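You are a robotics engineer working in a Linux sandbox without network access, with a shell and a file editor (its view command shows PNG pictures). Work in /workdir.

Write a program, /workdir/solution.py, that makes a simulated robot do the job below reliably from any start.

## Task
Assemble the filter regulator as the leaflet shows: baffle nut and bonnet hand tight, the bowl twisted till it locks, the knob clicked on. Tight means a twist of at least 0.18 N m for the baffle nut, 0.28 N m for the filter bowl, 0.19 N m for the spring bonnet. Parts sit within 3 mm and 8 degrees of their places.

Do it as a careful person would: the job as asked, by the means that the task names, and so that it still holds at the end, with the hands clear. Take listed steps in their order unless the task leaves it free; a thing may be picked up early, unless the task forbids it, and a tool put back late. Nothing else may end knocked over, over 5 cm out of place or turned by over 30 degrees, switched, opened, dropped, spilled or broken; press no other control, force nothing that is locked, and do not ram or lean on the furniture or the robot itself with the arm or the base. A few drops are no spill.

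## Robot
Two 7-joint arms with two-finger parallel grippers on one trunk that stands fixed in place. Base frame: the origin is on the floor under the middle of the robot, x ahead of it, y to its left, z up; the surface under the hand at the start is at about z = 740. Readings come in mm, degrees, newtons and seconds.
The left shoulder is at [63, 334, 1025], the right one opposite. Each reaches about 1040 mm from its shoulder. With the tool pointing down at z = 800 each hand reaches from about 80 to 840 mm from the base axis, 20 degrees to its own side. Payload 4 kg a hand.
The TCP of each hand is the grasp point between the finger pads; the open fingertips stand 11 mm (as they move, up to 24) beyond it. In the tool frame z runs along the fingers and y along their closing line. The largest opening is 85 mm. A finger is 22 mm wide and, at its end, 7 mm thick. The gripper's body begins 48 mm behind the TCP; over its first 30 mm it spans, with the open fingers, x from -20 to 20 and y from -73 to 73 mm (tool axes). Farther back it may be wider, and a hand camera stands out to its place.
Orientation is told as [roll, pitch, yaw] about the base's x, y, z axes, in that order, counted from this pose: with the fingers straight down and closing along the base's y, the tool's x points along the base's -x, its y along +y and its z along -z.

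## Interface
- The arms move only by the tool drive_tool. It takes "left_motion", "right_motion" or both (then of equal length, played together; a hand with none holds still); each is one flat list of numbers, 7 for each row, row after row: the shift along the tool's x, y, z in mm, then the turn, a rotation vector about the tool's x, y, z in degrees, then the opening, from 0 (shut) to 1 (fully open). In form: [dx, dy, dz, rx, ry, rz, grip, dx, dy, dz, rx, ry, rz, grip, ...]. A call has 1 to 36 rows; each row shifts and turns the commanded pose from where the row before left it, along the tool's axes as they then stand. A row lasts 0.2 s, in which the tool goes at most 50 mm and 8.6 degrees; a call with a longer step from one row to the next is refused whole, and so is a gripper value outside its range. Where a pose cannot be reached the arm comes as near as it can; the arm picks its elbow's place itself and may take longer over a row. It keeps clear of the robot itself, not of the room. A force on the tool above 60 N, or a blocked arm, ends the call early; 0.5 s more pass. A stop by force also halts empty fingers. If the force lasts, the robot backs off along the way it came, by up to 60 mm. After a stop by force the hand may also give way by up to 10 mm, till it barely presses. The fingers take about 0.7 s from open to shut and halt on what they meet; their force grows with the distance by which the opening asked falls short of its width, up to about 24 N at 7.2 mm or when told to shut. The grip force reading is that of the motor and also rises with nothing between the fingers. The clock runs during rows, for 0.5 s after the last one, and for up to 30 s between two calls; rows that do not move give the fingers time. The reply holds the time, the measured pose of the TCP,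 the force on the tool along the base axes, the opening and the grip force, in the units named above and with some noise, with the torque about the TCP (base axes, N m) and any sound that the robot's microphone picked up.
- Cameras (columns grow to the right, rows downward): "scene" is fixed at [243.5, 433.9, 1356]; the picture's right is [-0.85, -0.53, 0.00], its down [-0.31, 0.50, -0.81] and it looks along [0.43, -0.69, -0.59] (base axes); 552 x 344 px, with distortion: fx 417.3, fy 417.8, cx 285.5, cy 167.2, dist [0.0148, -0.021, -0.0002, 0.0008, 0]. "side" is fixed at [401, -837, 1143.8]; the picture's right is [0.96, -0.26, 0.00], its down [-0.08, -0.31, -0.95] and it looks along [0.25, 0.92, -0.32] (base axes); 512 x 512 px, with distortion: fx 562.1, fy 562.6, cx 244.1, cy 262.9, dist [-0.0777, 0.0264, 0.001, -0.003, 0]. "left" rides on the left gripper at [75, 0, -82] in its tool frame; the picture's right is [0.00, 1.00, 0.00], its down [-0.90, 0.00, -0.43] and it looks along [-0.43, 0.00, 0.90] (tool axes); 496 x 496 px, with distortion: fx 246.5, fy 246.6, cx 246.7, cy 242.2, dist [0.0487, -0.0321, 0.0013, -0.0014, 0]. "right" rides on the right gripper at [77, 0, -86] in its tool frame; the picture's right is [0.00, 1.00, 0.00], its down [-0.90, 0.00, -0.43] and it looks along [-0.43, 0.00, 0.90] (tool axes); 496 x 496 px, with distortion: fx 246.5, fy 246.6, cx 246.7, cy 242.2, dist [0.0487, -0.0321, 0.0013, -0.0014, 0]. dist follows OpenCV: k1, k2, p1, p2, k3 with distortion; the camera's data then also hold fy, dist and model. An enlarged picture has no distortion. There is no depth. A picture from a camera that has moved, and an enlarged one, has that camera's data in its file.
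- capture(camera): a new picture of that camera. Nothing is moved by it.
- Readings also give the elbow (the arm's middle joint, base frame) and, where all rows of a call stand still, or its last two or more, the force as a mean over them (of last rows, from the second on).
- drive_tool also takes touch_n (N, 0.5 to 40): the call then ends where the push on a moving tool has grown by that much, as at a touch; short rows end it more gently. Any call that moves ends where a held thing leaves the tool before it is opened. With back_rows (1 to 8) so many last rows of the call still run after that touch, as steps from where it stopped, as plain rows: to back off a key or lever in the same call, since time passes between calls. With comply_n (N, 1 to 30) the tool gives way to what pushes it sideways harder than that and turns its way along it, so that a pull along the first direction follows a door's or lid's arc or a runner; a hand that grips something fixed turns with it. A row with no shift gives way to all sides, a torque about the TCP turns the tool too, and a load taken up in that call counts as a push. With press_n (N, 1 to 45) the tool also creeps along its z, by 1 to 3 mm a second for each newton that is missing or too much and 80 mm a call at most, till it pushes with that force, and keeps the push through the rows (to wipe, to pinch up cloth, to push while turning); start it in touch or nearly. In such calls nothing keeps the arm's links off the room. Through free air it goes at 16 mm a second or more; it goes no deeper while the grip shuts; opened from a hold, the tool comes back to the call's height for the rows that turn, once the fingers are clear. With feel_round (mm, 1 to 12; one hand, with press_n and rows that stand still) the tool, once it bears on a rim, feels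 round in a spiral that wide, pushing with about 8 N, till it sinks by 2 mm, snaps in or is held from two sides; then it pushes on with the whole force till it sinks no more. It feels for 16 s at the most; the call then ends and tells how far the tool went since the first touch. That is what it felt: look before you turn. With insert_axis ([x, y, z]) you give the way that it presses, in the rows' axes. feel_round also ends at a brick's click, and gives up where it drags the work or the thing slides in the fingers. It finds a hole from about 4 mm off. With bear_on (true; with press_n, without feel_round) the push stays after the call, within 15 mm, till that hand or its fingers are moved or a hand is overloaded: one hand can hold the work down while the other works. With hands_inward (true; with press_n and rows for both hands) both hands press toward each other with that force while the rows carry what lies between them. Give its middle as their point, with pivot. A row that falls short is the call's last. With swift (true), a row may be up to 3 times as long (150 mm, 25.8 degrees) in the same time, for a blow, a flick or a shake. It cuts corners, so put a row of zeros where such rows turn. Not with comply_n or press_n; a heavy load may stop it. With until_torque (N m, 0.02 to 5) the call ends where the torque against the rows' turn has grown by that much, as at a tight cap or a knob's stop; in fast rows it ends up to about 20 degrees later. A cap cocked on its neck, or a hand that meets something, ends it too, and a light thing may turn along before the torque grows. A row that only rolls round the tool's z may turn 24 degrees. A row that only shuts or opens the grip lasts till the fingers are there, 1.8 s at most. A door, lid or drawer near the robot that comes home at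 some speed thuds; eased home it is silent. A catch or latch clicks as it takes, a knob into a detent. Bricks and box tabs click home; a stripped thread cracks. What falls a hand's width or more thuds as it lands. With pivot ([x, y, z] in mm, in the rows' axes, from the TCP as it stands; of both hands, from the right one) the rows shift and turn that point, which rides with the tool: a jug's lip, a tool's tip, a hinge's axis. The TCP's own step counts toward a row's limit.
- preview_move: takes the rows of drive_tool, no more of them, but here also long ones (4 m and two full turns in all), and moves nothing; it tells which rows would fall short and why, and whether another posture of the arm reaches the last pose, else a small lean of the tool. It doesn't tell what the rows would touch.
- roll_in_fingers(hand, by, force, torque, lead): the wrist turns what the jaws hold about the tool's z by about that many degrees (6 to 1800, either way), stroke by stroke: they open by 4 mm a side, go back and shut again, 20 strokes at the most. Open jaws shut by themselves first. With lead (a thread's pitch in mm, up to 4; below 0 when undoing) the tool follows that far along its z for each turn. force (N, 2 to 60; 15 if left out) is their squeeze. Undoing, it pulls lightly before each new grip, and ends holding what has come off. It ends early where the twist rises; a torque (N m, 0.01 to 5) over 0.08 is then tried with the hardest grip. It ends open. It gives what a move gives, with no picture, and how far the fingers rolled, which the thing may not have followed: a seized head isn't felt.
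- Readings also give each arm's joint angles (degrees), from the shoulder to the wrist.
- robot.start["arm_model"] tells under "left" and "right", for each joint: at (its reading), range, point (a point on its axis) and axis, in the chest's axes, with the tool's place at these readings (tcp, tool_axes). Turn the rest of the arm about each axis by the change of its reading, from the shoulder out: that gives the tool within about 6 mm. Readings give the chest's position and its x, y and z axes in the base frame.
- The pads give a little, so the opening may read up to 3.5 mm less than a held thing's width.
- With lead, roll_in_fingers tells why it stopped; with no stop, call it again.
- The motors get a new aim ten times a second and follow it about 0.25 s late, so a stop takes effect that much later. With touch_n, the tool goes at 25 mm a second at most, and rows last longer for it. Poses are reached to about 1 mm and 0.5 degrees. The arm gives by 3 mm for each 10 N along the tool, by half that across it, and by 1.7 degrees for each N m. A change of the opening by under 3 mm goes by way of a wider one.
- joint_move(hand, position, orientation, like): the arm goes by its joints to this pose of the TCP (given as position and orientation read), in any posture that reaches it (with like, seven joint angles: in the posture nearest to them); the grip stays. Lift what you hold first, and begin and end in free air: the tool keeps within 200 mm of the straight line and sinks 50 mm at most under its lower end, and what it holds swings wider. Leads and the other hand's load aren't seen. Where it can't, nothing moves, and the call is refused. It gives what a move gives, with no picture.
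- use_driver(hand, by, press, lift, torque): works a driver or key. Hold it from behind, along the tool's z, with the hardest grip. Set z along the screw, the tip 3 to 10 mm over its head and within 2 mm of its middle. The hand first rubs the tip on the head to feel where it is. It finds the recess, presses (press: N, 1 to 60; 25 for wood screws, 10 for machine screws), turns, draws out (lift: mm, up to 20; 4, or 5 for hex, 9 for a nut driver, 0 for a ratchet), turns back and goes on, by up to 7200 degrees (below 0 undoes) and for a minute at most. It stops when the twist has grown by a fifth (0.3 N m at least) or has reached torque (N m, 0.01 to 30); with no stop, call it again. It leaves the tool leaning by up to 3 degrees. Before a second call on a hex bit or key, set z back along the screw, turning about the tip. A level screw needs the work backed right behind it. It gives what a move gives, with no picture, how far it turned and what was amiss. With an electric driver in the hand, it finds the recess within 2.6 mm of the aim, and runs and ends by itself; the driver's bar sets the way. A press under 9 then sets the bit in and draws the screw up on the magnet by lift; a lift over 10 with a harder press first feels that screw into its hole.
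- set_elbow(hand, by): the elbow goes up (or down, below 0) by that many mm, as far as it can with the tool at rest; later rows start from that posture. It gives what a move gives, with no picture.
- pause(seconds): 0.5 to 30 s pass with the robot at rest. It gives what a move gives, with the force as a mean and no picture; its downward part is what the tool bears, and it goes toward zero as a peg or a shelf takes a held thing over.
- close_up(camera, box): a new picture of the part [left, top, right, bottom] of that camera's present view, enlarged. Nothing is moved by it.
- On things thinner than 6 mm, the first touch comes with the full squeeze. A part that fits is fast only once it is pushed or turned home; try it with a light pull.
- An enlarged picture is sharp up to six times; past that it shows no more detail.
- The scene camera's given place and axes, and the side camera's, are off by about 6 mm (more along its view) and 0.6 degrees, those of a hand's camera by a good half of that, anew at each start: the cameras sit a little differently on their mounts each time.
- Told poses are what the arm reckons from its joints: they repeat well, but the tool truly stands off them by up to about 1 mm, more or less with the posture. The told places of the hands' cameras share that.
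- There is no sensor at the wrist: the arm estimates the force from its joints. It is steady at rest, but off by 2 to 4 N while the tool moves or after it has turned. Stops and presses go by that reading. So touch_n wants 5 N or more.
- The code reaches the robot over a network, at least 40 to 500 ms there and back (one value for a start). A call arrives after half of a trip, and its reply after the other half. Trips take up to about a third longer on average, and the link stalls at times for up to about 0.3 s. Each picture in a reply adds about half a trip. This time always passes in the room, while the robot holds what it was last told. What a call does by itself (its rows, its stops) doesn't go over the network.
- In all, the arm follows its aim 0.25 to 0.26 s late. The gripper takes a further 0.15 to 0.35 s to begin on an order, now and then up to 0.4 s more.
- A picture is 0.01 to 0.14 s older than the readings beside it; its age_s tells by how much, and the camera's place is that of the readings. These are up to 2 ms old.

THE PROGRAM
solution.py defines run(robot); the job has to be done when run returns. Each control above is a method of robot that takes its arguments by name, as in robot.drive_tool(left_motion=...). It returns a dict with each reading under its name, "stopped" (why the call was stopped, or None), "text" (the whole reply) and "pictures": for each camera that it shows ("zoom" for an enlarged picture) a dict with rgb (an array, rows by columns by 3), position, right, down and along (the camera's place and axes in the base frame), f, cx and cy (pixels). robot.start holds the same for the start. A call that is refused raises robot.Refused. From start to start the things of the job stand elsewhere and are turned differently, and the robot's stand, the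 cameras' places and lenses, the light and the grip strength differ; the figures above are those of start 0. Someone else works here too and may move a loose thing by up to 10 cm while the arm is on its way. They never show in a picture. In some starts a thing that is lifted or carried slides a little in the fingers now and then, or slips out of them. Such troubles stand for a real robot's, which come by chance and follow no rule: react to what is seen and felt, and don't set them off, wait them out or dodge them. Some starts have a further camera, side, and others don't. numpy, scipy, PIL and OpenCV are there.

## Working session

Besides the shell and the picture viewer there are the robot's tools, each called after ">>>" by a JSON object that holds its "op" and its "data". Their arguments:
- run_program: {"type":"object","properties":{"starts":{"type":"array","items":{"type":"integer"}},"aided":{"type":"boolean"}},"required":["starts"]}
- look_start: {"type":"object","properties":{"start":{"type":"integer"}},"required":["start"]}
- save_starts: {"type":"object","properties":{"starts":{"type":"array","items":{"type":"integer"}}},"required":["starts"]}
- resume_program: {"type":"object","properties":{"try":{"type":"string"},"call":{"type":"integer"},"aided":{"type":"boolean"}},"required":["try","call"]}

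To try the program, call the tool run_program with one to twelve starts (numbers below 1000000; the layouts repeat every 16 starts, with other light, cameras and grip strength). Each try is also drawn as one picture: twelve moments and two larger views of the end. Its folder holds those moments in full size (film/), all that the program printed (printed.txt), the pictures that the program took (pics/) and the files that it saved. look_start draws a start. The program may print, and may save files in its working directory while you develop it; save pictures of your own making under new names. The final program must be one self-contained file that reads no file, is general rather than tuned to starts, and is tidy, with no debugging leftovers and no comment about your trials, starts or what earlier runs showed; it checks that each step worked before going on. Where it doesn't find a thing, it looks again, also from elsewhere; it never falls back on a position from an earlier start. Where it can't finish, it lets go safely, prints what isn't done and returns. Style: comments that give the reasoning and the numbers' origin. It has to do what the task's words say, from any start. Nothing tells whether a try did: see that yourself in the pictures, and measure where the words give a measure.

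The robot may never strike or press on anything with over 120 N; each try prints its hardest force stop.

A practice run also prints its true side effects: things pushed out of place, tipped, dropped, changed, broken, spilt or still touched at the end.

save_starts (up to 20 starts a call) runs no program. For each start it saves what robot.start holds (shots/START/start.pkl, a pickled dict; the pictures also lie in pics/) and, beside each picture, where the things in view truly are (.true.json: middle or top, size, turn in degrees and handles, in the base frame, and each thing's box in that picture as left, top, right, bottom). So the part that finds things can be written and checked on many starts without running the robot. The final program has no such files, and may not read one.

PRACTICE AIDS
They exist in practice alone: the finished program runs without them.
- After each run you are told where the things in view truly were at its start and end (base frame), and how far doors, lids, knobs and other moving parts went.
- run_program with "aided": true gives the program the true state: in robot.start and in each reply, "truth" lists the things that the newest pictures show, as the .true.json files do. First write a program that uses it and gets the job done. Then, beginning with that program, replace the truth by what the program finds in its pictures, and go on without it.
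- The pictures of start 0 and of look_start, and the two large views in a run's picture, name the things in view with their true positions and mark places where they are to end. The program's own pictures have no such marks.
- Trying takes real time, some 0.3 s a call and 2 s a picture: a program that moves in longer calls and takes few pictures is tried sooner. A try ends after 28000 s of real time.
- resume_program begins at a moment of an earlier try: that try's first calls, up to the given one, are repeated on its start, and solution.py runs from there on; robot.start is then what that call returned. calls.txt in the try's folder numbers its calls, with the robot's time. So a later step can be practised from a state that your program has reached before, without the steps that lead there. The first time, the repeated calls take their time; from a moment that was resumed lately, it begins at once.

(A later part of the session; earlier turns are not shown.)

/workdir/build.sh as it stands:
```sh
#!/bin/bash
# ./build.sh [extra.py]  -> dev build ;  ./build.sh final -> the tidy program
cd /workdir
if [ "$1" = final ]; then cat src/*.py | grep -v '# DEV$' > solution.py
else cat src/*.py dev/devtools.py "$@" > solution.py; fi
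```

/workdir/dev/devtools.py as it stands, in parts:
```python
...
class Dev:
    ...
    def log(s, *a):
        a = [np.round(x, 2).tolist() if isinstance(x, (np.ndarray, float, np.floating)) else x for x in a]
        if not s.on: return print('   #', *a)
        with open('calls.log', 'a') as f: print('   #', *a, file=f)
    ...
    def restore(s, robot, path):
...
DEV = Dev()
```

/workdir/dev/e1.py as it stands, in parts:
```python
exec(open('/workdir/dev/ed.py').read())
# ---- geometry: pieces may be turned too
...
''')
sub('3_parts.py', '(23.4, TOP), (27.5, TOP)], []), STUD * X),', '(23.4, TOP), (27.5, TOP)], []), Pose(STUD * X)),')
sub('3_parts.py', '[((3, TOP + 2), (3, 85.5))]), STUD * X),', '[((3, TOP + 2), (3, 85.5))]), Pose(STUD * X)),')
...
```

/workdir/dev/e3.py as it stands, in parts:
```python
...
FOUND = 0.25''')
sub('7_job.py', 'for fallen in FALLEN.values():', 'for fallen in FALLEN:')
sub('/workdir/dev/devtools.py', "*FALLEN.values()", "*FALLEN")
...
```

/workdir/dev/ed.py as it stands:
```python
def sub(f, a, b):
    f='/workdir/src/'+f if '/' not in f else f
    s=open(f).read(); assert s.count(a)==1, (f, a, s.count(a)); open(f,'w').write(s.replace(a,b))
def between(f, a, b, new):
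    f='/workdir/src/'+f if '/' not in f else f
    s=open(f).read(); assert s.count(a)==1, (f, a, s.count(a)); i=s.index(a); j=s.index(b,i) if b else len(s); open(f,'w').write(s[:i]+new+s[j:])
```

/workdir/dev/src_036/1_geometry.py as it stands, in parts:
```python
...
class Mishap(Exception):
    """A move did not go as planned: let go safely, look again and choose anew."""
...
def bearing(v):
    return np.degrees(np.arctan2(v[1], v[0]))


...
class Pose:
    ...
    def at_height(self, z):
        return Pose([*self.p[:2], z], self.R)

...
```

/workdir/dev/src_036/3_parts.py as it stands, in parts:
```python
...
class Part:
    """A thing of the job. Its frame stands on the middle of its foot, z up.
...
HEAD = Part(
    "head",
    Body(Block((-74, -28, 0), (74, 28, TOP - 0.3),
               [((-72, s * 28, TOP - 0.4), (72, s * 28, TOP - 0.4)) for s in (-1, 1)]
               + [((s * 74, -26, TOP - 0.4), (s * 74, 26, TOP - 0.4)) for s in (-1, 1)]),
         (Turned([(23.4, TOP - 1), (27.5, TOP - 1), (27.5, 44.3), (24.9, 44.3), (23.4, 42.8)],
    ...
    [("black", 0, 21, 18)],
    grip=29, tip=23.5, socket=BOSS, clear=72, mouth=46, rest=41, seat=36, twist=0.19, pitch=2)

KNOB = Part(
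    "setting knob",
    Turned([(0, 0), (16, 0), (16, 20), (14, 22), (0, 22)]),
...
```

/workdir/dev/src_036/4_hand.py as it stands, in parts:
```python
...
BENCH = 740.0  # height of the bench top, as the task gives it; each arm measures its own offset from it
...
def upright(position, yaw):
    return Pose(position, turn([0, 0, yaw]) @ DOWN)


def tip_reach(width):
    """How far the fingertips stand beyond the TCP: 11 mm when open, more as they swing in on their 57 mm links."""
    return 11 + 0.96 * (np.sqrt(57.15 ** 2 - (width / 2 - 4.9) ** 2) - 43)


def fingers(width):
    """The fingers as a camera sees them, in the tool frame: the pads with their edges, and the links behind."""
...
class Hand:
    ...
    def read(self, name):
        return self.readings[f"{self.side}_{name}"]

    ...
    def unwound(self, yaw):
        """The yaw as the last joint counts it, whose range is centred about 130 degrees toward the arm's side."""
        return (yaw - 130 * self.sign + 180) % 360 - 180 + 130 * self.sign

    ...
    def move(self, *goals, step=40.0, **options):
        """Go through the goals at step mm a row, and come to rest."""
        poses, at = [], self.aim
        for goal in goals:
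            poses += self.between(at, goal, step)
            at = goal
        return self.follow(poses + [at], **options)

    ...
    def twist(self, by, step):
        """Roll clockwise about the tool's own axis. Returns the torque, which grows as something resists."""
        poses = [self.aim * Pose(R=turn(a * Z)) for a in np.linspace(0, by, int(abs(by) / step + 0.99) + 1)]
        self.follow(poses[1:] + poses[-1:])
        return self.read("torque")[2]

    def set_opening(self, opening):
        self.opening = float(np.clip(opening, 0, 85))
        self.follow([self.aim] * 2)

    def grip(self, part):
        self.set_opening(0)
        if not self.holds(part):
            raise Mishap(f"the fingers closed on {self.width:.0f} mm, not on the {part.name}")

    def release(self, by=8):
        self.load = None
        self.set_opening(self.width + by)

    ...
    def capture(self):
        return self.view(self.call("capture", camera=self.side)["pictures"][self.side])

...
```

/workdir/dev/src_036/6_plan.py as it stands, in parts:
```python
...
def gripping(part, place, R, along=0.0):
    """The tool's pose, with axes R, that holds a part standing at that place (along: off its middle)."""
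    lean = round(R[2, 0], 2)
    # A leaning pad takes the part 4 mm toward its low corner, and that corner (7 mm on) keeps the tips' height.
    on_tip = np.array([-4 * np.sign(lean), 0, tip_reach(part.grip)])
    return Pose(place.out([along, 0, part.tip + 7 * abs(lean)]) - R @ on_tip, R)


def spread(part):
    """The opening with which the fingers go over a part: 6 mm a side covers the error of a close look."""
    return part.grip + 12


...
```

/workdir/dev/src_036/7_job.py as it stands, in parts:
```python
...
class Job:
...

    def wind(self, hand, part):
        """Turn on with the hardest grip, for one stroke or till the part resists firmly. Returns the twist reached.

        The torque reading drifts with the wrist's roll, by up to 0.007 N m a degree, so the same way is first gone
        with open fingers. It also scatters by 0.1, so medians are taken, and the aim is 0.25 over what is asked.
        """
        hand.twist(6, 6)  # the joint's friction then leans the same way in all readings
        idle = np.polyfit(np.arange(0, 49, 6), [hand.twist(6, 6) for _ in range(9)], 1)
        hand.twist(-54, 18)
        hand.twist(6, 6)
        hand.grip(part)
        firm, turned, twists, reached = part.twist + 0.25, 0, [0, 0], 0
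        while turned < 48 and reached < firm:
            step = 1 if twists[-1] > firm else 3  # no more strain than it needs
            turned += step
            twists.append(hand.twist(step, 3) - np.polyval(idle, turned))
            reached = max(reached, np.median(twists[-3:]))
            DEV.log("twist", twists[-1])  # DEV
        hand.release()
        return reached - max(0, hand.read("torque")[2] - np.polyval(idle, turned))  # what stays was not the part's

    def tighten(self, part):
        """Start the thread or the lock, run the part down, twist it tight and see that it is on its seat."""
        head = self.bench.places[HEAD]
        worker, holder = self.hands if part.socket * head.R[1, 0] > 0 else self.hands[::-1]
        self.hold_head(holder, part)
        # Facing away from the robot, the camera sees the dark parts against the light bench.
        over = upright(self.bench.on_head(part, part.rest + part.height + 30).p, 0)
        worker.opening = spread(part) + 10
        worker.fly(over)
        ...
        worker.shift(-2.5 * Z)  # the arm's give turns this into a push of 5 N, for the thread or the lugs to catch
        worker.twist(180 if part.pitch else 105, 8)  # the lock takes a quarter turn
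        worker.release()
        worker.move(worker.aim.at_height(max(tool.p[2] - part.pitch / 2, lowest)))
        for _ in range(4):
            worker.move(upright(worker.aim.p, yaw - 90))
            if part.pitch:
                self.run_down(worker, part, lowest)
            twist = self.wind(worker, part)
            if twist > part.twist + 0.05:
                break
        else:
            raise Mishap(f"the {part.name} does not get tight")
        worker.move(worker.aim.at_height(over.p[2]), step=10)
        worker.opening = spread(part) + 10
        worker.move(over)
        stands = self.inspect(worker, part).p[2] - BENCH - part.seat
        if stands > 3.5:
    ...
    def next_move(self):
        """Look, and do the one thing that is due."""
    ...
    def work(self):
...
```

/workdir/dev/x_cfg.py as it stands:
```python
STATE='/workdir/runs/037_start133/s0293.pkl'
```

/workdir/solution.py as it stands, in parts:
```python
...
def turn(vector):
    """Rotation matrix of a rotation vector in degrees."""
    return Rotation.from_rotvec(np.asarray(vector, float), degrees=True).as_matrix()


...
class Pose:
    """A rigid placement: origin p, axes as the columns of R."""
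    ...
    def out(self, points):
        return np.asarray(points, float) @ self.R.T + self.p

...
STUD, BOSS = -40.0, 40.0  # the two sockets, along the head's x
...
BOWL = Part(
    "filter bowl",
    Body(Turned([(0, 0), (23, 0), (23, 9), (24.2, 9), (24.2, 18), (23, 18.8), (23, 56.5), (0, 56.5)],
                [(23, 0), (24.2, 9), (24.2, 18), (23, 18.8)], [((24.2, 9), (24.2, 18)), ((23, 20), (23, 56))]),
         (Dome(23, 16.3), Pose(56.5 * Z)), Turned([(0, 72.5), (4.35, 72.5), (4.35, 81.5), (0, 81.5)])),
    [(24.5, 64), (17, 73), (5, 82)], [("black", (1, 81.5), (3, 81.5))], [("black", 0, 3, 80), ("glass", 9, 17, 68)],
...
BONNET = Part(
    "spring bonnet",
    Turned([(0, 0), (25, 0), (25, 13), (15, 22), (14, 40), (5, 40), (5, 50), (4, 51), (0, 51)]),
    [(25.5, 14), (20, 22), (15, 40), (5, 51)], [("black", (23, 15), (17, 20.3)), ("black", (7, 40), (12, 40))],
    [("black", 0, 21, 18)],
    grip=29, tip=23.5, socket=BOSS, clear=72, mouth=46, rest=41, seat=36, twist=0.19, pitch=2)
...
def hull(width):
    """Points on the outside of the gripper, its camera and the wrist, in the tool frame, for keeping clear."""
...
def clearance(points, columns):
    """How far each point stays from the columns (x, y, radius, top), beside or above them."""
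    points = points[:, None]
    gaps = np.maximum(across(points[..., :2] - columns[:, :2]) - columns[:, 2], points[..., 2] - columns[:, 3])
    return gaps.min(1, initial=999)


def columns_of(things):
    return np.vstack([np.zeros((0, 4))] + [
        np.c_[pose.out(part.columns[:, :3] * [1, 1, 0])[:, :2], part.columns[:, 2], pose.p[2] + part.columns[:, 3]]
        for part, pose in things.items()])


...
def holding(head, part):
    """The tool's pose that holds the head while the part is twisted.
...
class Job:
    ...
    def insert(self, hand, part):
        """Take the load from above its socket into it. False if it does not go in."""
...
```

```bash
cd /workdir; grep -n "STATE" runs/037_start143/calls.log | tail -4; grep -n "STATE" runs/037_start132/calls.log | tail -4; cat > dev/x_bon2.py <<'EOF'


def run(robot):
    job = DEV.restore(robot, STATE)
    def truth(hand):
        hand.capture()
        return DEV.truth['spring bonnet']['yaw'] - DEV.truth['regulator head']['yaw']
    rd, wd, count = job.run_down, job.wind, [0]
    def run_down(hand, part, lowest):
        rd(hand, part, lowest); print('after run_down', truth(hand))
    def wind(hand, part):
        t = wd(hand, part); print('after wind', round(t, 2), truth(hand)); count[0] += 1
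        if count[0] < 4: return 0
        xy, head = hand.aim, job.bench.places[HEAD]
        hand.move(hand.aim.at_height(870)); hand.opening = 62
        hand.move(upright(hand.aim.p, hand.unwound(bearing(-head.R[:, 0])) + 40))
        hand.move(hand.aim.at_height(BENCH + 39 + tip_reach(50)), step=5, touch_n=8)
        hand.set_opening(0); hand.twist(45, 3); print('after skirt', truth(hand))
        for i in range(14):
            print('back', hand.twist(-3, 3), truth(hand))
        raise SystemExit
    job.run_down, job.wind = run_down, wind
    try: job.next_move()
    except SystemExit: pass
EOF
echo "STATE='/workdir/runs/037_start133/s0554.pkl'" > dev/x_cfg.py; ./build.sh dev/x_bon2.py dev/x_cfg.py; python3 -c "import solution"
```

```text
522:   # STATE 394
565:   # STATE 422
708:   # STATE 527
727:   # STATE 545
566:   # STATE 439
609:   # STATE 467
701:   # STATE 537
720:   # STATE 555
```

>>> {"op": "resume_program", "data": {"try": "037_start133", "call": 554, "aided": true}}

```text
start 133: the program crashed; ended at 963 s after 0 calls; force stops 0; side effects: none; picture: runs/040_start133/film.png
truly, at the start (base frame, mm): regulator head middle [657.0, 8.0, 783.0], turned -87.0 degrees; swirl ring middle [609.0, 138.0, 746.0], turned 47.0 degrees; filter element middle [622.0, 254.0, 756.0], turned -154.0 degrees; valve poppet middle [759.0, 91.0, 749.0], turned 70.0 degrees; diaphragm middle [547.0, 43.0, 748.0], turned -104.0 degrees; range spring middle [514.0, -133.0, 756.0], turned -36.0 degrees; baffle nut middle [725.0, 265.0, 745.0], turned -46.0 degrees; filter bowl middle [531.0, 174.0, 781.0], turned -157.0 degrees; spring bonnet middle [665.0, -175.0, 765.0], turned 7.0 degrees; setting knob middle [538.0, -25.0, 751.0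], turned -17.0 degrees; switching valve middle [545.0, -448.0, 773.0], turned -90.0 degrees; switching valve middle [633.0, -448.0, 773.0], turned -90.0 degrees; switching valve middle [545.0, -512.0, 773.0], turned -90.0 degrees; coil spring middle [538.0, 400.0, 747.0], turned 120.0 degrees; cylinder cap middle [614.0, 366.0, 744.0], turned -55.0 degrees; switching valve middle [633.0, -512.0, 773.0], turned -90.0 degrees
truly, at the end (base frame, mm): regulator head middle [654.0, 8.0, 783.0], turned -87.0 degrees; swirl ring middle [651.0, 49.0, 782.0], turned 34.0 degrees; filter element middle [651.0, 47.0, 801.0], turned -153.0 degrees; diaphragm middle [656.0, -31.0, 784.0], turned -134.0 degrees; range spring middle [655.0, -30.0, 796.0], turned -65.0 degrees; baffle nut middle [652.0, 48.0, 822.0], turned -59.0 degrees; filter bowl middle [652.0, 48.0, 817.0], turned 113.0 degrees; spring bonnet middle [659.0, -34.0, 815.0], turned 14.0 degrees; setting knob middle [538.0, -25.0, 751.0], turned -17.0 degrees; regulator leaflet middle [896.0, 59.0, 873.0], turned -91.0 degrees; coil spring middle [538.0, 400.0, 747.0], turned 120.0 degrees; coil spring middle [542.0, 450.0, 747.0], turned 50.0 degrees; coil spring middle [538.0, 500.0, 747.0], turned -20.0 degrees; coil spring middle [542.0, 550.0, 747.0], turned -90.0 degrees; cylinder cap middle [610.0, 438.0, 744.0], turned -90.0 degrees; cylinder cap middle [614.0, 366.0, 744.0], turned -55.0 degrees
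Traceback (most recent call last):
  File "solution.py", line 1645, in run
    try: job.next_move()
         ~~~~~~~~~~~~~^^
  File "solution.py", line 1502, in next_move
    DEV.state(self)  # DEV
    ~~~~~~~~~^^^^^^
  File "solution.py", line 1609, in state
    pickle.dump(enc(j), open(f's{s.n:04d}.pkl', 'wb')); s.log('STATE', s.n)
    ~~~~~~~~~~~^^^^^^^^^^^^^^^^^^^^^^^^^^^^^^^^^^^^^^^
AttributeError: Can't get local object 'run.<locals>.run_down'
```

```bash
cd /workdir; sed -i 's/^    job.run_down, job.wind = run_down, wind/    job.run_down, job.wind = run_down, wind; DEV.state = lambda j: None/; s/^        return DEV.truth\[.spring bonnet.\]\[.yaw.\] - .*/&, DEV.truth["spring bonnet"]["centre"]/' dev/x_bon2.py; sed -i 's/^    try: job.next_move()/    print(truth(job.hands[1]))\n&/' dev/x_bon2.py; ./build.sh dev/x_bon2.py dev/x_cfg.py; python3 -c "import solution"
```

```text
(no output)
```

>>> {"op": "resume_program", "data": {"try": "037_start133", "call": 554, "aided": true}}

```text
start 133: the program crashed; ended at 965 s after 2 calls; force stops 0; side effects: none; picture: runs/041_start133/film.png
truly, at the start (base frame, mm): regulator head middle [657.0, 8.0, 783.0], turned -87.0 degrees; swirl ring middle [609.0, 138.0, 746.0], turned 47.0 degrees; filter element middle [622.0, 254.0, 756.0], turned -154.0 degrees; valve poppet middle [759.0, 91.0, 749.0], turned 70.0 degrees; diaphragm middle [547.0, 43.0, 748.0], turned -104.0 degrees; range spring middle [514.0, -133.0, 756.0], turned -36.0 degrees; baffle nut middle [725.0, 265.0, 745.0], turned -46.0 degrees; filter bowl middle [531.0, 174.0, 781.0], turned -157.0 degrees; spring bonnet middle [665.0, -175.0, 765.0], turned 7.0 degrees; setting knob middle [538.0, -25.0, 751.0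], turned -17.0 degrees; switching valve middle [545.0, -448.0, 773.0], turned -90.0 degrees; switching valve middle [633.0, -448.0, 773.0], turned -90.0 degrees; switching valve middle [545.0, -512.0, 773.0], turned -90.0 degrees; coil spring middle [538.0, 400.0, 747.0], turned 120.0 degrees; cylinder cap middle [614.0, 366.0, 744.0], turned -55.0 degrees; switching valve middle [633.0, -512.0, 773.0], turned -90.0 degrees
truly, at the end (base frame, mm): regulator head middle [654.0, 8.0, 783.0], turned -87.0 degrees; swirl ring middle [651.0, 49.0, 782.0], turned 34.0 degrees; filter element middle [651.0, 47.0, 801.0], turned -153.0 degrees; diaphragm middle [656.0, -31.0, 784.0], turned -134.0 degrees; range spring middle [655.0, -30.0, 796.0], turned -65.0 degrees; baffle nut middle [652.0, 48.0, 822.0], turned -59.0 degrees; filter bowl middle [652.0, 48.0, 817.0], turned 113.0 degrees; spring bonnet middle [659.0, -34.0, 815.0], turned 14.0 degrees; setting knob middle [538.0, -25.0, 751.0], turned -17.0 degrees; coil spring middle [538.0, 400.0, 747.0], turned 120.0 degrees; coil spring middle [542.0, 450.0, 747.0], turned 50.0 degrees; coil spring middle [538.0, 500.0, 747.0], turned -20.0 degrees; coil spring middle [542.0, 550.0, 747.0], turned -90.0 degrees; cylinder cap middle [610.0, 438.0, 744.0], turned -90.0 degrees; cylinder cap middle [614.0, 366.0, 744.0], turned -55.0 degrees; thin piston middle [542.0, 610.0, 750.0], turned -90.0 degrees
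(101.0, [659.0, -34.0, 815.0])
Traceback (most recent call last):
  File "solution.py", line 1646, in run
    try: job.next_move()
         ~~~~~~~~~~~~~^^
  File "solution.py", line 1503, in next_move
    self.survey()
    ~~~~~~~~~~~^^
  File "solution.py", line 1148, in survey
    hand.fly(hand.within_reach(upright([x, hand.sign * y, z], 0)))
    ~~~~~~~~^^^^^^^^^^^^^^^^^^^^^^^^^^^^^^^^^^^^^^^^^^^^^^^^^^^^^^
  File "solution.py", line 689, in fly
    self.move(*tops, goal)
    ~~~~~~~~~^^^^^^^^^^^^^
  File "solution.py", line 683, in move
    return self.follow(poses + [at], **options)
           ~~~~~~~~~~~^^^^^^^^^^^^^^^^^^^^^^^^^
  File "solution.py", line 663, in follow
    raise Mishap(f"the {self.side} hand fell short of its aim")
<run_path>.Mishap: the right hand fell short of its aim
```

```bash
cd /workdir; awk '/STATE 526/,/STATE 554/' runs/037_start133/calls.log | cut -c1-190 | tail -28; sed -n 548,557p runs/037_start133/calls.txt; cat runs/041_start133/calls.log | cut -c1-200
```

```text
542 949.2  right: 16 [656.9 -33.3 870.0] yaw -39.9 j 101 j3 -35 F [-0.5 0.7 0.5] T -0.01 w 29.2 g 21 
   # fit 191 spring bonnet [656.5, -33.1, 82.4] d [0.5, -0.6, 0.0] q 0.59
   # fit 192 spring bonnet [655.7, -32.8, 83.1] d [-0.3, -0.3, 2.7] tilt [0.8, -0.1] q 0.46
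   # fit 193 head [651.7, 9.5, 0.2] d [-2.4, 1.7, -0.0] yaw -86.5 q 0.56
   # error [-2.87, 3.11, -6.6]
544 951.3  right: 2 [654.6 -30.1 863.0] yaw -40.0 j 100 j3 -35 F [0.0 -0.3 1.6] T 0.0 w 29.2 g 20 
   # error [-0.57, -0.08, -22.6]
545 953.1  right: 6 touch_n: 6 [654.4 -29.8 840.5] yaw -40.0 j 100 j3 -34 F [0.4 0.3 -1.4] T -0.15 w 29.2 g 21 
   # fit 194 spring bonnet [653.8, -29.6, 53.3] d [-0.0, -0.0, 0.0] q 0.6
   # fit 195 spring bonnet [653.8, -29.6, 53.5] d [-0.1, -0.0, 2.3] q 0.61
   # fit 196 head [652.3, 9.8, 0.2] d [0.5, 0.3, -0.0] yaw -86.5 q 0.56
   # error [0.2, -0.04, -2.13]
547 955.1  right: 2 [654.8 -29.4 838.4] yaw -39.9 j 100 j3 -34 F [-0.8 0.2 -0.8] T -0.04 w 29.2 g 21 
   # error [-0.2, -0.44, -1.53]
548 956.1  right: 2 [654.6 -29.6 837.3] yaw -39.9 j 100 j3 -34 F [-0.7 -0.1 -1.1] T 0.03 w 29.2 g 21 
   # error [0.0, -0.24, -1.93]
549 957.1  right: 2 [654.7 -29.6 834.8] yaw -39.9 j 100 j3 -34 F [-0.5 -0.5 -0.3] T 0.05 w 29.2 g 21 
   # error [-0.1, -0.24, -9.43]
550 959.2  right: 8 touch_n: 6 [654.6 -30.0 828.3] yaw -39.9 j 100 j3 -34 F [1.6 0.8 0.6] T 0.04 w 29.2 g 20 
   # foot at 41.1 
551 960.8  right: 2 [654.5 -30.0 826.5] yaw -39.9 j 100 j3 -34 F [1.5 1.0 -2.3] T 0.04 w 37.2 
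552 962.6  right: 6 [654.5 -30.0 868.8] yaw -40.0 j 101 j3 -34 F [1.2 0.8 -1.8] T -0.02 w 37.2 
553 964.0  right: 2 [654.5 -30.1 868.8] yaw -40.0 j 101 j3 -34 F [0.9 0.6 -1.9] T 0.0 w 51.2 
   # fit 197 head [652.0, 9.9, 0.2] d [-0.3, 0.1, 0.0] yaw -86.5 q 0.79
   # fit 198 spring bonnet [653.8, -30.1, 41.2] d [-0.6, -0.1, 0.0] q 0.58
   # fit 199 spring bonnet [654.9, -31.1, 36.2] d [0.4, -1.0, 0.0] q 0.26
   # inspect [-0.32, -0.39, 40.36]
   # STATE 554
548 956.1 s drive_tool
549 957.1 s drive_tool
550 959.2 s drive_tool
551 960.8 s drive_tool
552 962.6 s drive_tool
553 964.0 s drive_tool
554 964.0 s close_up
555 967.5 s drive_tool
556 970.3 s drive_tool
557 970.4 s capture
556 965.2  right: 9 [629.5 -170.3 1062.7] yaw -0.7 j 149 j3 -46 F [-1.7 -0.8 0.9] T -0.11 w 84.8 
```

View /workdir/runs/041_start133/film.png

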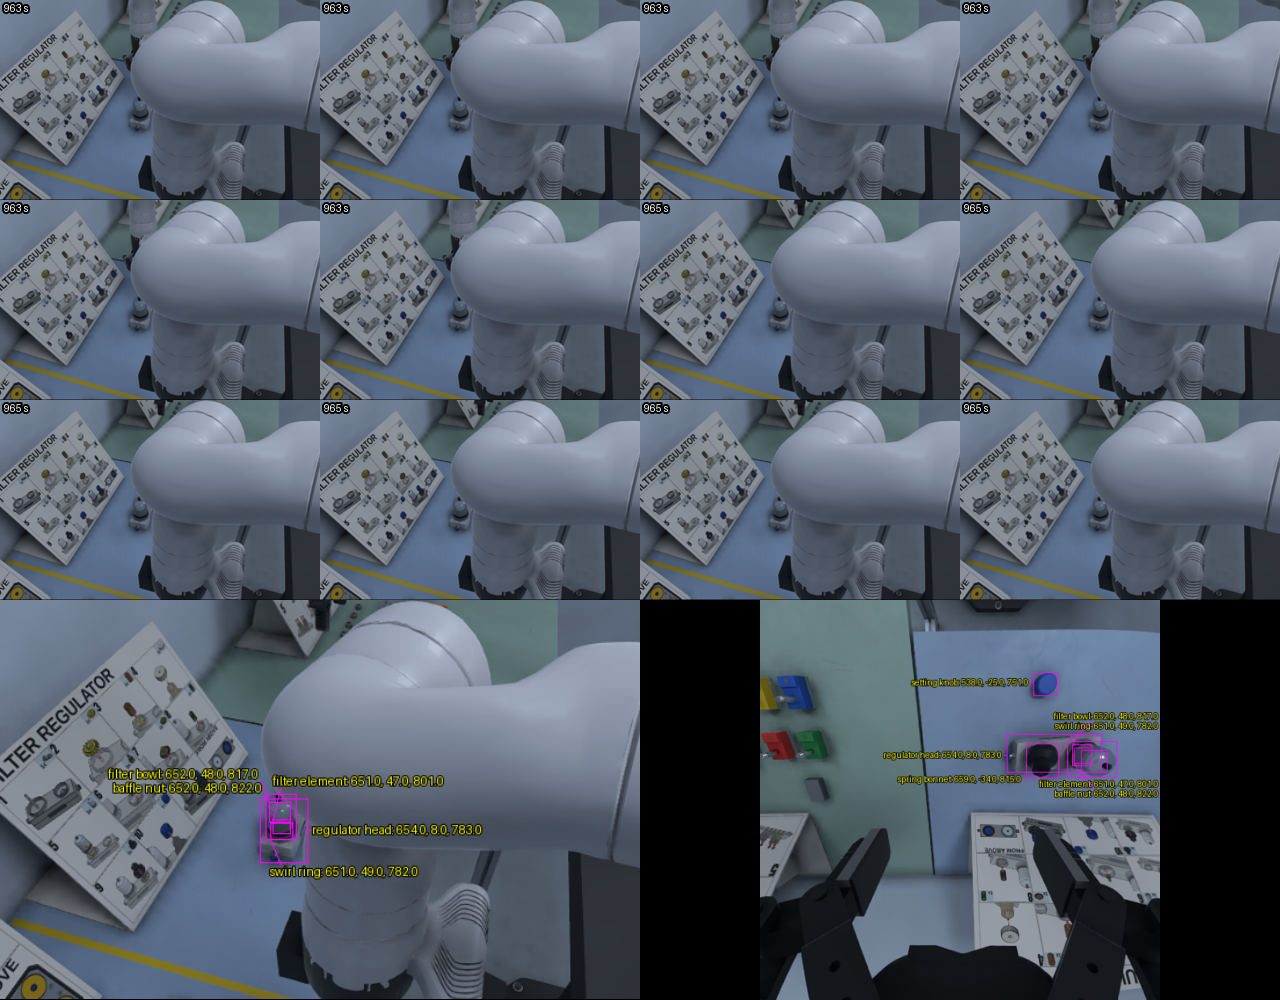

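```bash
cd /workdir; echo "STATE='/workdir/runs/037_start143/s0422.pkl'" > dev/x_cfg.py; sed -i 's/^    job = DEV.restore(robot, STATE)/&\n    for h in job.hands: h.aim = h.pose/' dev/x_bon2.py; ./build.sh dev/x_bon2.py dev/x_cfg.py; python3 -c "import solution"
```

```text
(no output)
```

>>> {"op": "resume_program", "data": {"try": "037_start143", "call": 422, "aided": true}}

```text
start 143: the program ran to its end; ended at 1311 s after 211 calls; force stops 0; side effects: fr head is still touched; fr bonnet is still touched; picture: runs/042_start143/film.png
truly, at the start (base frame, mm): regulator head middle [723.0, -138.0, 783.0], turned -89.0 degrees; swirl ring middle [606.0, -287.0, 746.0], turned -4.0 degrees; filter element middle [594.0, 141.0, 756.0], turned -117.0 degrees; valve poppet middle [628.0, -161.0, 749.0], turned -74.0 degrees; diaphragm middle [596.0, -225.0, 748.0], turned -103.0 degrees; range spring middle [652.0, -7.0, 756.0], turned 75.0 degrees; baffle nut middle [584.0, 53.0, 745.0], turned 96.0 degrees; filter bowl middle [655.0, 67.0, 781.0], turned 34.0 degrees; spring bonnet middle [720.0, -304.0, 765.0], turned 11.0 degrees; setting knob middle [786.0, -88.0, 751.0], turned -88.0 degrees; coil spring middle [588.0, 250.0, 747.0], turned 120.0 degrees; cylinder cap middle [664.0, 216.0, 744.0], turned -55.0 degrees; coil spring middle [592.0, 300.0, 747.0], turned 50.0 degrees; cylinder cap middle [660.0, 288.0, 744.0], turned -90.0 degrees; coil spring middle [588.0, 350.0, 747.0], turned -20.0 degrees; cylinder cap middle [742.0, 216.0, 744.0], turned 15.0 degrees
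truly, at the end (base frame, mm): regulator head middle [550.0, -78.0, 783.0], turned -91.0 degrees; swirl ring middle [551.0, -37.0, 782.0], turned -2.0 degrees; filter element middle [551.0, -38.0, 801.0], turned -118.0 degrees; valve poppet middle [550.0, -118.0, 767.0], turned -113.0 degrees; diaphragm middle [550.0, -117.0, 784.0], turned -143.0 degrees; range spring middle [550.0, -118.0, 796.0], turned 45.0 degrees; baffle nut middle [551.0, -38.0, 822.0], turned 68.0 degrees; filter bowl middle [551.0, -38.0, 817.0], turned -57.0 degrees; spring bonnet middle [550.0, -118.0, 802.0], turned -131.0 degrees; setting knob middle [786.0, -88.0, 751.0], turned -88.0 degrees; cylinder cap middle [664.0, 216.0, 744.0], turned -55.0 degrees; coil spring middle [588.0, 250.0, 747.0], turned 120.0 degrees; cylinder cap middle [742.0, 216.0, 744.0], turned 15.0 degrees; coil spring middle [592.0, 300.0, 747.0], turned 50.0 degrees; cylinder cap middle [660.0, 288.0, 744.0], turned -90.0 degrees; cylinder cap middle [738.0, 288.0, 744.0], turned -20.0 degrees
(102.0, [549.0, -118.0, 807.0])
after run_down (-68.0, [549.0, -118.0, 802.0])
after wind 0.29 (-69.0, [549.0, -118.0, 802.0])
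after run_down (-71.0, [550.0, -118.0, 802.0])
after wind 0.25 (-72.0, [549.0, -118.0, 802.0])
after run_down (-72.0, [550.0, -118.0, 802.0])
after wind 0.25 (-73.0, [549.0, -118.0, 802.0])
after run_down (-72.0, [550.0, -118.0, 802.0])
after wind 0.23 (-73.0, [549.0, -118.0, 802.0])
after skirt (-79.0, [548.0, -118.0, 802.0])
back -0.24 (-79.0, [549.0, -119.0, 802.0])
back -0.27 (-76.0, [549.0, -118.0, 802.0])
back -0.29 (-73.0, [550.0, -118.0, 802.0])
back -0.36 (-70.0, [550.0, -118.0, 802.0])
back -0.46 (-67.0, [550.0, -118.0, 802.0])
back -0.26 (-64.0, [550.0, -118.0, 802.0])
back -0.18 (-61.0, [550.0, -118.0, 802.0])
back -0.1 (-58.0, [550.0, -118.0, 802.0])
back -0.04 (-55.0, [550.0, -118.0, 802.0])
back -0.03 (-52.0, [550.0, -118.0, 802.0])
back -0.04 (-49.0, [550.0, -118.0, 802.0])
back 0.03 (-46.0, [550.0, -118.0, 802.0])
back 0.07 (-43.0, [550.0, -118.0, 802.0])
back -0.02 (-40.0, [550.0, -118.0, 802.0])
```

```bash
cd /workdir; ./build.sh; cat > /tmp/w.py <<'EOF'
import sys; sys.path.insert(0,'/workdir')
from solution import *
head = Pose([0,0,BENCH], turn(-90*Z))  # boss at -y : right hand works
hold = holding(head, BONNET); H = hold.out(hull(56)); tree = cKDTree(H)
bowl = columns_of({BOWL: Pose(head.out([STUD,0,36]))})
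for tip, w in ((23.5, 44), (3, 58), (3, 62), (5,58)):
    row=[]
    for yaw in range(-360, 1, 10):
        tool = upright(head.out([BOSS,0,36+tip+tip_reach(50 if tip<10 else 29)]), yaw); P = tool.out(hull(w))
        row.append(f"{yaw}:{clearance(P,bowl).min():.0f}/{tree.query(P)[0].min():.0f}")
    print(tip, w, ' '.join(row))
print(tip_reach(50), tip_reach(58), tip_reach(29))
EOF
python3 /tmp/w.py; grep -h "# site" runs/037_start*/calls.log | awk '{print $6}' | sort -n | uniq | awk '{printf "%d ", $1}'; for d in runs/037_start*; do grep "w 2[89]\.[0-9] g" $d/calls.log | tail -1 | cut -c1-110; done
```

```text
23.5 44 -360:5/16 -350:5/15 -340:5/16 -330:6/18 -320:13/26 -310:19/27 -300:25/24 -290:31/22 -280:34/22 -270:36/24 -260:34/22 -250:31/22 -240:25/24 -230:19/27 -220:13/26 -210:6/18 -200:5/16 -190:5/15 -180:5/16 -170:5/15 -160:5/16 -150:6/18 -140:13/26 -130:19/19 -120:25/7 -110:31/2 -100:34/2 -90:36/2 -80:34/2 -70:31/2 -60:25/7 -50:19/19 -40:13/26 -30:6/18 -20:5/16 -10:5/15 0:5/16
3 58 -360:-7/13 -350:-7/12 -340:-6/12 -330:2/15 -320:11/25 -310:17/21 -300:24/17 -290:24/16 -280:24/16 -270:24/18 -260:24/16 -250:24/16 -240:24/17 -230:17/21 -220:11/25 -210:2/15 -200:-6/12 -190:-7/12 -180:-7/13 -170:-7/12 -160:-6/12 -150:2/15 -140:11/25 -130:17/19 -120:15/5 -110:14/2 -100:14/2 -90:14/2 -80:14/2 -70:14/2 -60:15/5 -50:17/19 -40:11/25 -30:2/15 -20:-6/12 -10:-7/12 0:-7/13
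3 62 -360:-8/13 -350:-9/12 -340:-7/12 -330:2/15 -320:10/25 -310:17/21 -300:24/17 -290:24/16 -280:24/16 -270:24/18 -260:24/16 -250:24/16 -240:24/17 -230:17/21 -220:10/25 -210:2/15 -200:-7/12 -190:-9/12 -180:-8/13 -170:-9/12 -160:-7/12 -150:2/15 -140:10/25 -130:17/19 -120:15/5 -110:14/2 -100:14/2 -90:14/2 -80:14/2 -70:14/2 -60:15/5 -50:17/19 -40:10/25 -30:2/15 -20:-7/12 -10:-9/12 0:-8/13
5 58 -360:-6/13 -350:-7/12 -340:-5/13 -330:2/16 -320:11/25 -310:17/22 -300:25/18 -290:25/16 -280:25/16 -270:26/18 -260:25/16 -250:25/16 -240:25/18 -230:17/22 -220:11/25 -210:2/16 -200:-5/13 -190:-7/12 -180:-6/13 -170:-7/12 -160:-5/13 -150:2/16 -140:11/25 -130:17/19 -120:16/6 -110:16/3 -100:16/3 -90:16/3 -80:16/3 -70:16/3 -60:16/6 -50:17/19 -40:11/25 -30:2/16 -20:-5/13 -10:-7/12 0:-6/13
21.078766340324023 19.467200926283283 23.804414021046767
-100 -99 -99 -99 -99 -99 -99 -99 -99 -99 -99 -99 -99 -99 -97 -97 -97 -97 -97 -97 -97 -91 -90 -90 -90 -90 -90 -90 -90 -90 -90 -90 -90 -90 -90 -90 -90 -90 -90 -90 -90 -90 -90 -90 -90 -90 -90 -90 -90 -90 -90 -90 -90 -90 -90 -89 -89 -89 -89 -89 -89 -89 -89 -89 -87 -87 -86 -86 -86 -86 -86 -86 -86 -86 -86 -86 -86 -86 69 69 69 69 69 69 69 69 70 70 70 70 70 70 70 89 89 89 89 89 89 89 89 89 89 89 89 89 89 89 89 89 89 89 89 90 90 109 109 109 109 109 109 109 109 109 109 110 110 118 118 118 118 118 118 118 119 119 119 119 119 120 120 529 1001.7  left: 2 [570.2 9.8 824.0] yaw 50.5 j 96 j3 -3 F [1.8 -0.4 1.0] T 0.35 w 29.1 g 23 
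651 1205.8  right: 2 [654.1 -30.6 823.7] yaw -149.8 j -16 j3 -50 F [2.4 -1.1 -2.1] T 0.41 w 29.2 g 20 
544 1034.4  right: 2 [647.1 -70.7 823.2] yaw -149.8 j -18 j3 -55 F [-1.1 -3.1 0.7] T 0.24 w 29.2 g 24 
549 1061.6  left: 2 [612.2 39.3 823.7] yaw 50.4 j 101 j3 -1 F [0.9 -2.0 1.9] T 0.38 w 28.8 g 36 
539 1006.6  right: 2 [611.2 61.5 825.2] yaw -149.7 j -23 j3 -52 F [-3.5 -6.3 5.4] T 0.19 w 29.2 g 28 
500 1139.0  left: 2 [626.3 40.2 823.3] yaw 86.0 j 71 j3 8 F [2.7 4.9 1.6] T 0.38 w 29.3 g 45 
535 1207.1  right: 2 [500.2 19.4 823.5] yaw -151.8 j -50 j3 -69 F [-3.2 -1.9 5.3] T 0.37 w 29.3 g 28 
549 1161.6  right: 2 [651.2 -18.0 824.0] yaw -149.8 j -17 j3 -53 F [0.9 -1.5 -0.5] T 0.52 w 28.9 g 27 
499 1002.4  left: 2 [561.4 -3.0 824.1] yaw 50.7 j 92 j3 -7 F [-0.7 -3.0 1.1] T 0.09 w 29.2 g 32 
554 1034.0  left: 2 [665.2 55.4 822.5] yaw 94.5 j 56 j3 -13 F [0.9 1.6 -1.3] T 0.45 w 29.2 g 40 
477 1017.5  right: 2 [672.5 -27.0 824.4] yaw -117.8 j 19 j3 -52 F [-6.8 -3.7 -2.3] T 0.81 w 28.9 g 41 
519 1126.9  right: 2 [549.4 -118.2 823.2] yaw -149.4 j -34 j3 -65 F [7.5 -4.8 0.7] T 0.18 w 29.3 g 22 
```

```bash
cd /workdir; cat > /tmp/e.py <<'EOF'
exec(open('/workdir/dev/ed.py').read())
sub('3_parts.py', '''rest=41, seat=36, twist=0.19, pitch=2)
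''', '''rest=41, seat=36, twist=0.19, pitch=2)

SKIRT = Part("bonnet's skirt", None, BONNET.columns[:1], [], grip=50, tip=3, twist=BONNET.twist)  # a second hold on it
''')
between('7_job.py', '    def wind(self, hand, part):', '    def tighten(self, part):', '''    def wind(self, hand, part, stroke=48):
        """Turn on with the hardest grip, for one stroke or till the part resists firmly. Returns the twist reached.

        The torque reading drifts with the wrist's roll, by up to 0.007 N m a degree, so the same way is first gone
        with open fingers. It also scatters by 0.1, so medians are taken, and the aim is 0.25 over what is asked.
        """
        stations = np.linspace(0, stroke, 9)  # after a run-up of 6 degrees, the joint's friction leans one way in all
        idle = np.polyfit(stations, [hand.twist(by, 6) for by in np.diff(stations, prepend=-6)], 1)
        hand.twist(-stroke - 6, 18)
        hand.twist(6, 6)
        hand.grip(part)
        firm, turned, twists, reached = part.twist + 0.25, 0, [0, 0], 0
        while turned < stroke and reached < firm:
            step = 1 if twists[-1] > firm else 3  # no more strain than it needs
            turned += step
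            twists.append(hand.twist(step, 3) - np.polyval(idle, turned))
            reached = max(reached, np.median(twists[-3:]))
            DEV.log("twist", twists[-1])  # DEV
        hand.release()
        return reached - max(0, hand.read("torque")[2] - np.polyval(idle, turned))  # what stays was not the part's

    def wind_by_skirt(self, hand):
        """Weak pads slip on the bonnet's neck at little over the twist asked; its skirt has 1.7 times the leverage.

        So far down, the gripper clears the bowl and the holding hand only while its camera is within 48 degrees of
        the side away from them. The 24 of these that lie nearest to the middle of the wrist's range are used.
        """
        at_neck, away = hand.aim, bearing(-self.bench.places[HEAD].R[:, 0])
        hand.move(upright(at_neck.p, away - 36 * hand.sign + 12))
        hand.set_opening(spread(SKIRT))
        if hand.move(gripping(SKIRT, Pose(at_neck.p).at_height(BENCH + BONNET.seat), hand.aim.R), step=5, touch_n=8):
            raise Mishap("the fingers met something beside the bonnet")
        twist = self.wind(hand, SKIRT, 18)
        hand.move(hand.aim.at_height(at_neck.p[2]), step=10)
        hand.set_opening(spread(BONNET))
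        return twist

''')
sub('7_job.py', "            twist = self.wind(worker, part)\n", "            twist = self.wind_by_skirt(worker) if part is BONNET else self.wind(worker, part)\n")
EOF
python3 /tmp/e.py; awk 'length>120{print FILENAME": "FNR}' src/*.py
cat > dev/x_bon3.py <<'EOF'


def run(robot):
    job = DEV.restore(robot, STATE)
    for h in job.hands: h.aim = h.pose
    def truth(hand):
        hand.capture()
        return DEV.truth['spring bonnet']['yaw'] - DEV.truth['regulator head']['yaw'], DEV.truth["spring bonnet"]["centre"]
    rd, wd = job.run_down, job.wind
    def run_down(hand, part, lowest):
        rd(hand, part, lowest); print('after run_down', truth(hand))
    def wind(hand, *a):
        t = wd(hand, *a); print('after wind', round(t, 2), truth(hand)); return t
    job.run_down, job.wind = run_down, wind; DEV.state = lambda j: None
    job.work()
EOF
./build.sh dev/x_bon3.py dev/x_cfg.py; python3 -c "import solution"; for d in runs/037_start*; do echo $d $(grep "# site" $d/calls.log | tail -1 | cut -c10-) $(grep STATE $d/calls.log | tail -3 | head -1); done
```

```text
runs/037_start132 [569.73, -29.57, 740.07] 89.23 [] # STATE 467
runs/037_start133 [653.92, 8.48, 740.18] -86.36 [] # STATE 526
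runs/037_start134 [646.78, -31.09, 740.19] -90.11 [] # STATE 454
runs/037_start135 [612.29, 0.15, 740.12] 89.23 [] # STATE 459
runs/037_start136 [618.97, 99.45, 740.28] -99.76 [] # STATE 414
runs/037_start137 [639.56, 0.42, 740.38] 109.36 [] # STATE 421
runs/037_start138 [499.05, 58.31, 740.13] -90.39 [] # STATE 407
runs/037_start139 [651.39, 21.42, 740.36] -90.95 [] # STATE 487
runs/037_start140 [580.25, -39.24, 740.07] 118.61 [] # STATE 437
runs/037_start141 [650.01, 18.61, 740.14] 69.58 [] # STATE 478
runs/037_start142 [680.57, 12.83, 740.16] -97.64 [] # STATE 397
runs/037_start143 [550.11, -78.15, 740.14] -90.97 [] # STATE 422
```

>>> {"op": "resume_program", "data": {"try": "037_start143", "call": 422, "aided": true}}

```text
start 143: the program ran to its end; ended at 1212 s after 140 calls; force stops 0; side effects: none; picture: runs/043_start143/film.png
truly, at the start (base frame, mm): regulator head middle [723.0, -138.0, 783.0], turned -89.0 degrees; swirl ring middle [606.0, -287.0, 746.0], turned -4.0 degrees; filter element middle [594.0, 141.0, 756.0], turned -117.0 degrees; valve poppet middle [628.0, -161.0, 749.0], turned -74.0 degrees; diaphragm middle [596.0, -225.0, 748.0], turned -103.0 degrees; range spring middle [652.0, -7.0, 756.0], turned 75.0 degrees; baffle nut middle [584.0, 53.0, 745.0], turned 96.0 degrees; filter bowl middle [655.0, 67.0, 781.0], turned 34.0 degrees; spring bonnet middle [720.0, -304.0, 765.0], turned 11.0 degrees; setting knob middle [786.0, -88.0, 751.0], turned -88.0 degrees; coil spring middle [588.0, 250.0, 747.0], turned 120.0 degrees; cylinder cap middle [664.0, 216.0, 744.0], turned -55.0 degrees; coil spring middle [592.0, 300.0, 747.0], turned 50.0 degrees; cylinder cap middle [660.0, 288.0, 744.0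], turned -90.0 degrees; coil spring middle [588.0, 350.0, 747.0], turned -20.0 degrees; cylinder cap middle [742.0, 216.0, 744.0], turned 15.0 degrees
truly, at the end (base frame, mm): regulator head middle [550.0, -78.0, 783.0], turned -91.0 degrees; swirl ring middle [550.0, -37.0, 782.0], turned -1.0 degrees; filter element middle [550.0, -38.0, 801.0], turned -117.0 degrees; baffle nut middle [550.0, -38.0, 822.0], turned 68.0 degrees; filter bowl middle [550.0, -38.0, 817.0], turned -56.0 degrees; spring bonnet middle [549.0, -118.0, 802.0], turned -169.0 degrees; setting knob middle [549.0, -118.0, 827.0], turned -89.0 degrees; coil spring middle [592.0, 400.0, 747.0], turned -90.0 degrees; thin piston middle [592.0, 460.0, 750.0], turned -90.0 degrees; coil spring middle [588.0, 350.0, 747.0], turned -20.0 degrees; coil spring middle [592.0, 300.0, 747.0], turned 50.0 degrees; switching valve middle [595.0, -598.0, 773.0], turned -90.0 degrees; coil spring middle [588.0, 250.0, 747.0], turned 120.0 degrees; cylinder cap middle [660.0, 288.0, 744.0], turned -90.0 degrees; wide-bore cylinder body middle [660.0, 572.0, 752.0], turned -90.0 degrees; switching valve middle [595.0, -662.0, 773.0], turned -90.0 degrees
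after run_down (-69.0, [550.0, -118.0, 802.0])
after wind 0.24 (-78.0, [549.0, -117.0, 802.0])
after run_down (-78.0, [549.0, -118.0, 802.0])
after wind 0.44 (-79.0, [549.0, -118.0, 802.0])
The spring bonnet is tight: 0.44 N m measured, 0.19 asked.
The filter regulator is assembled.
```

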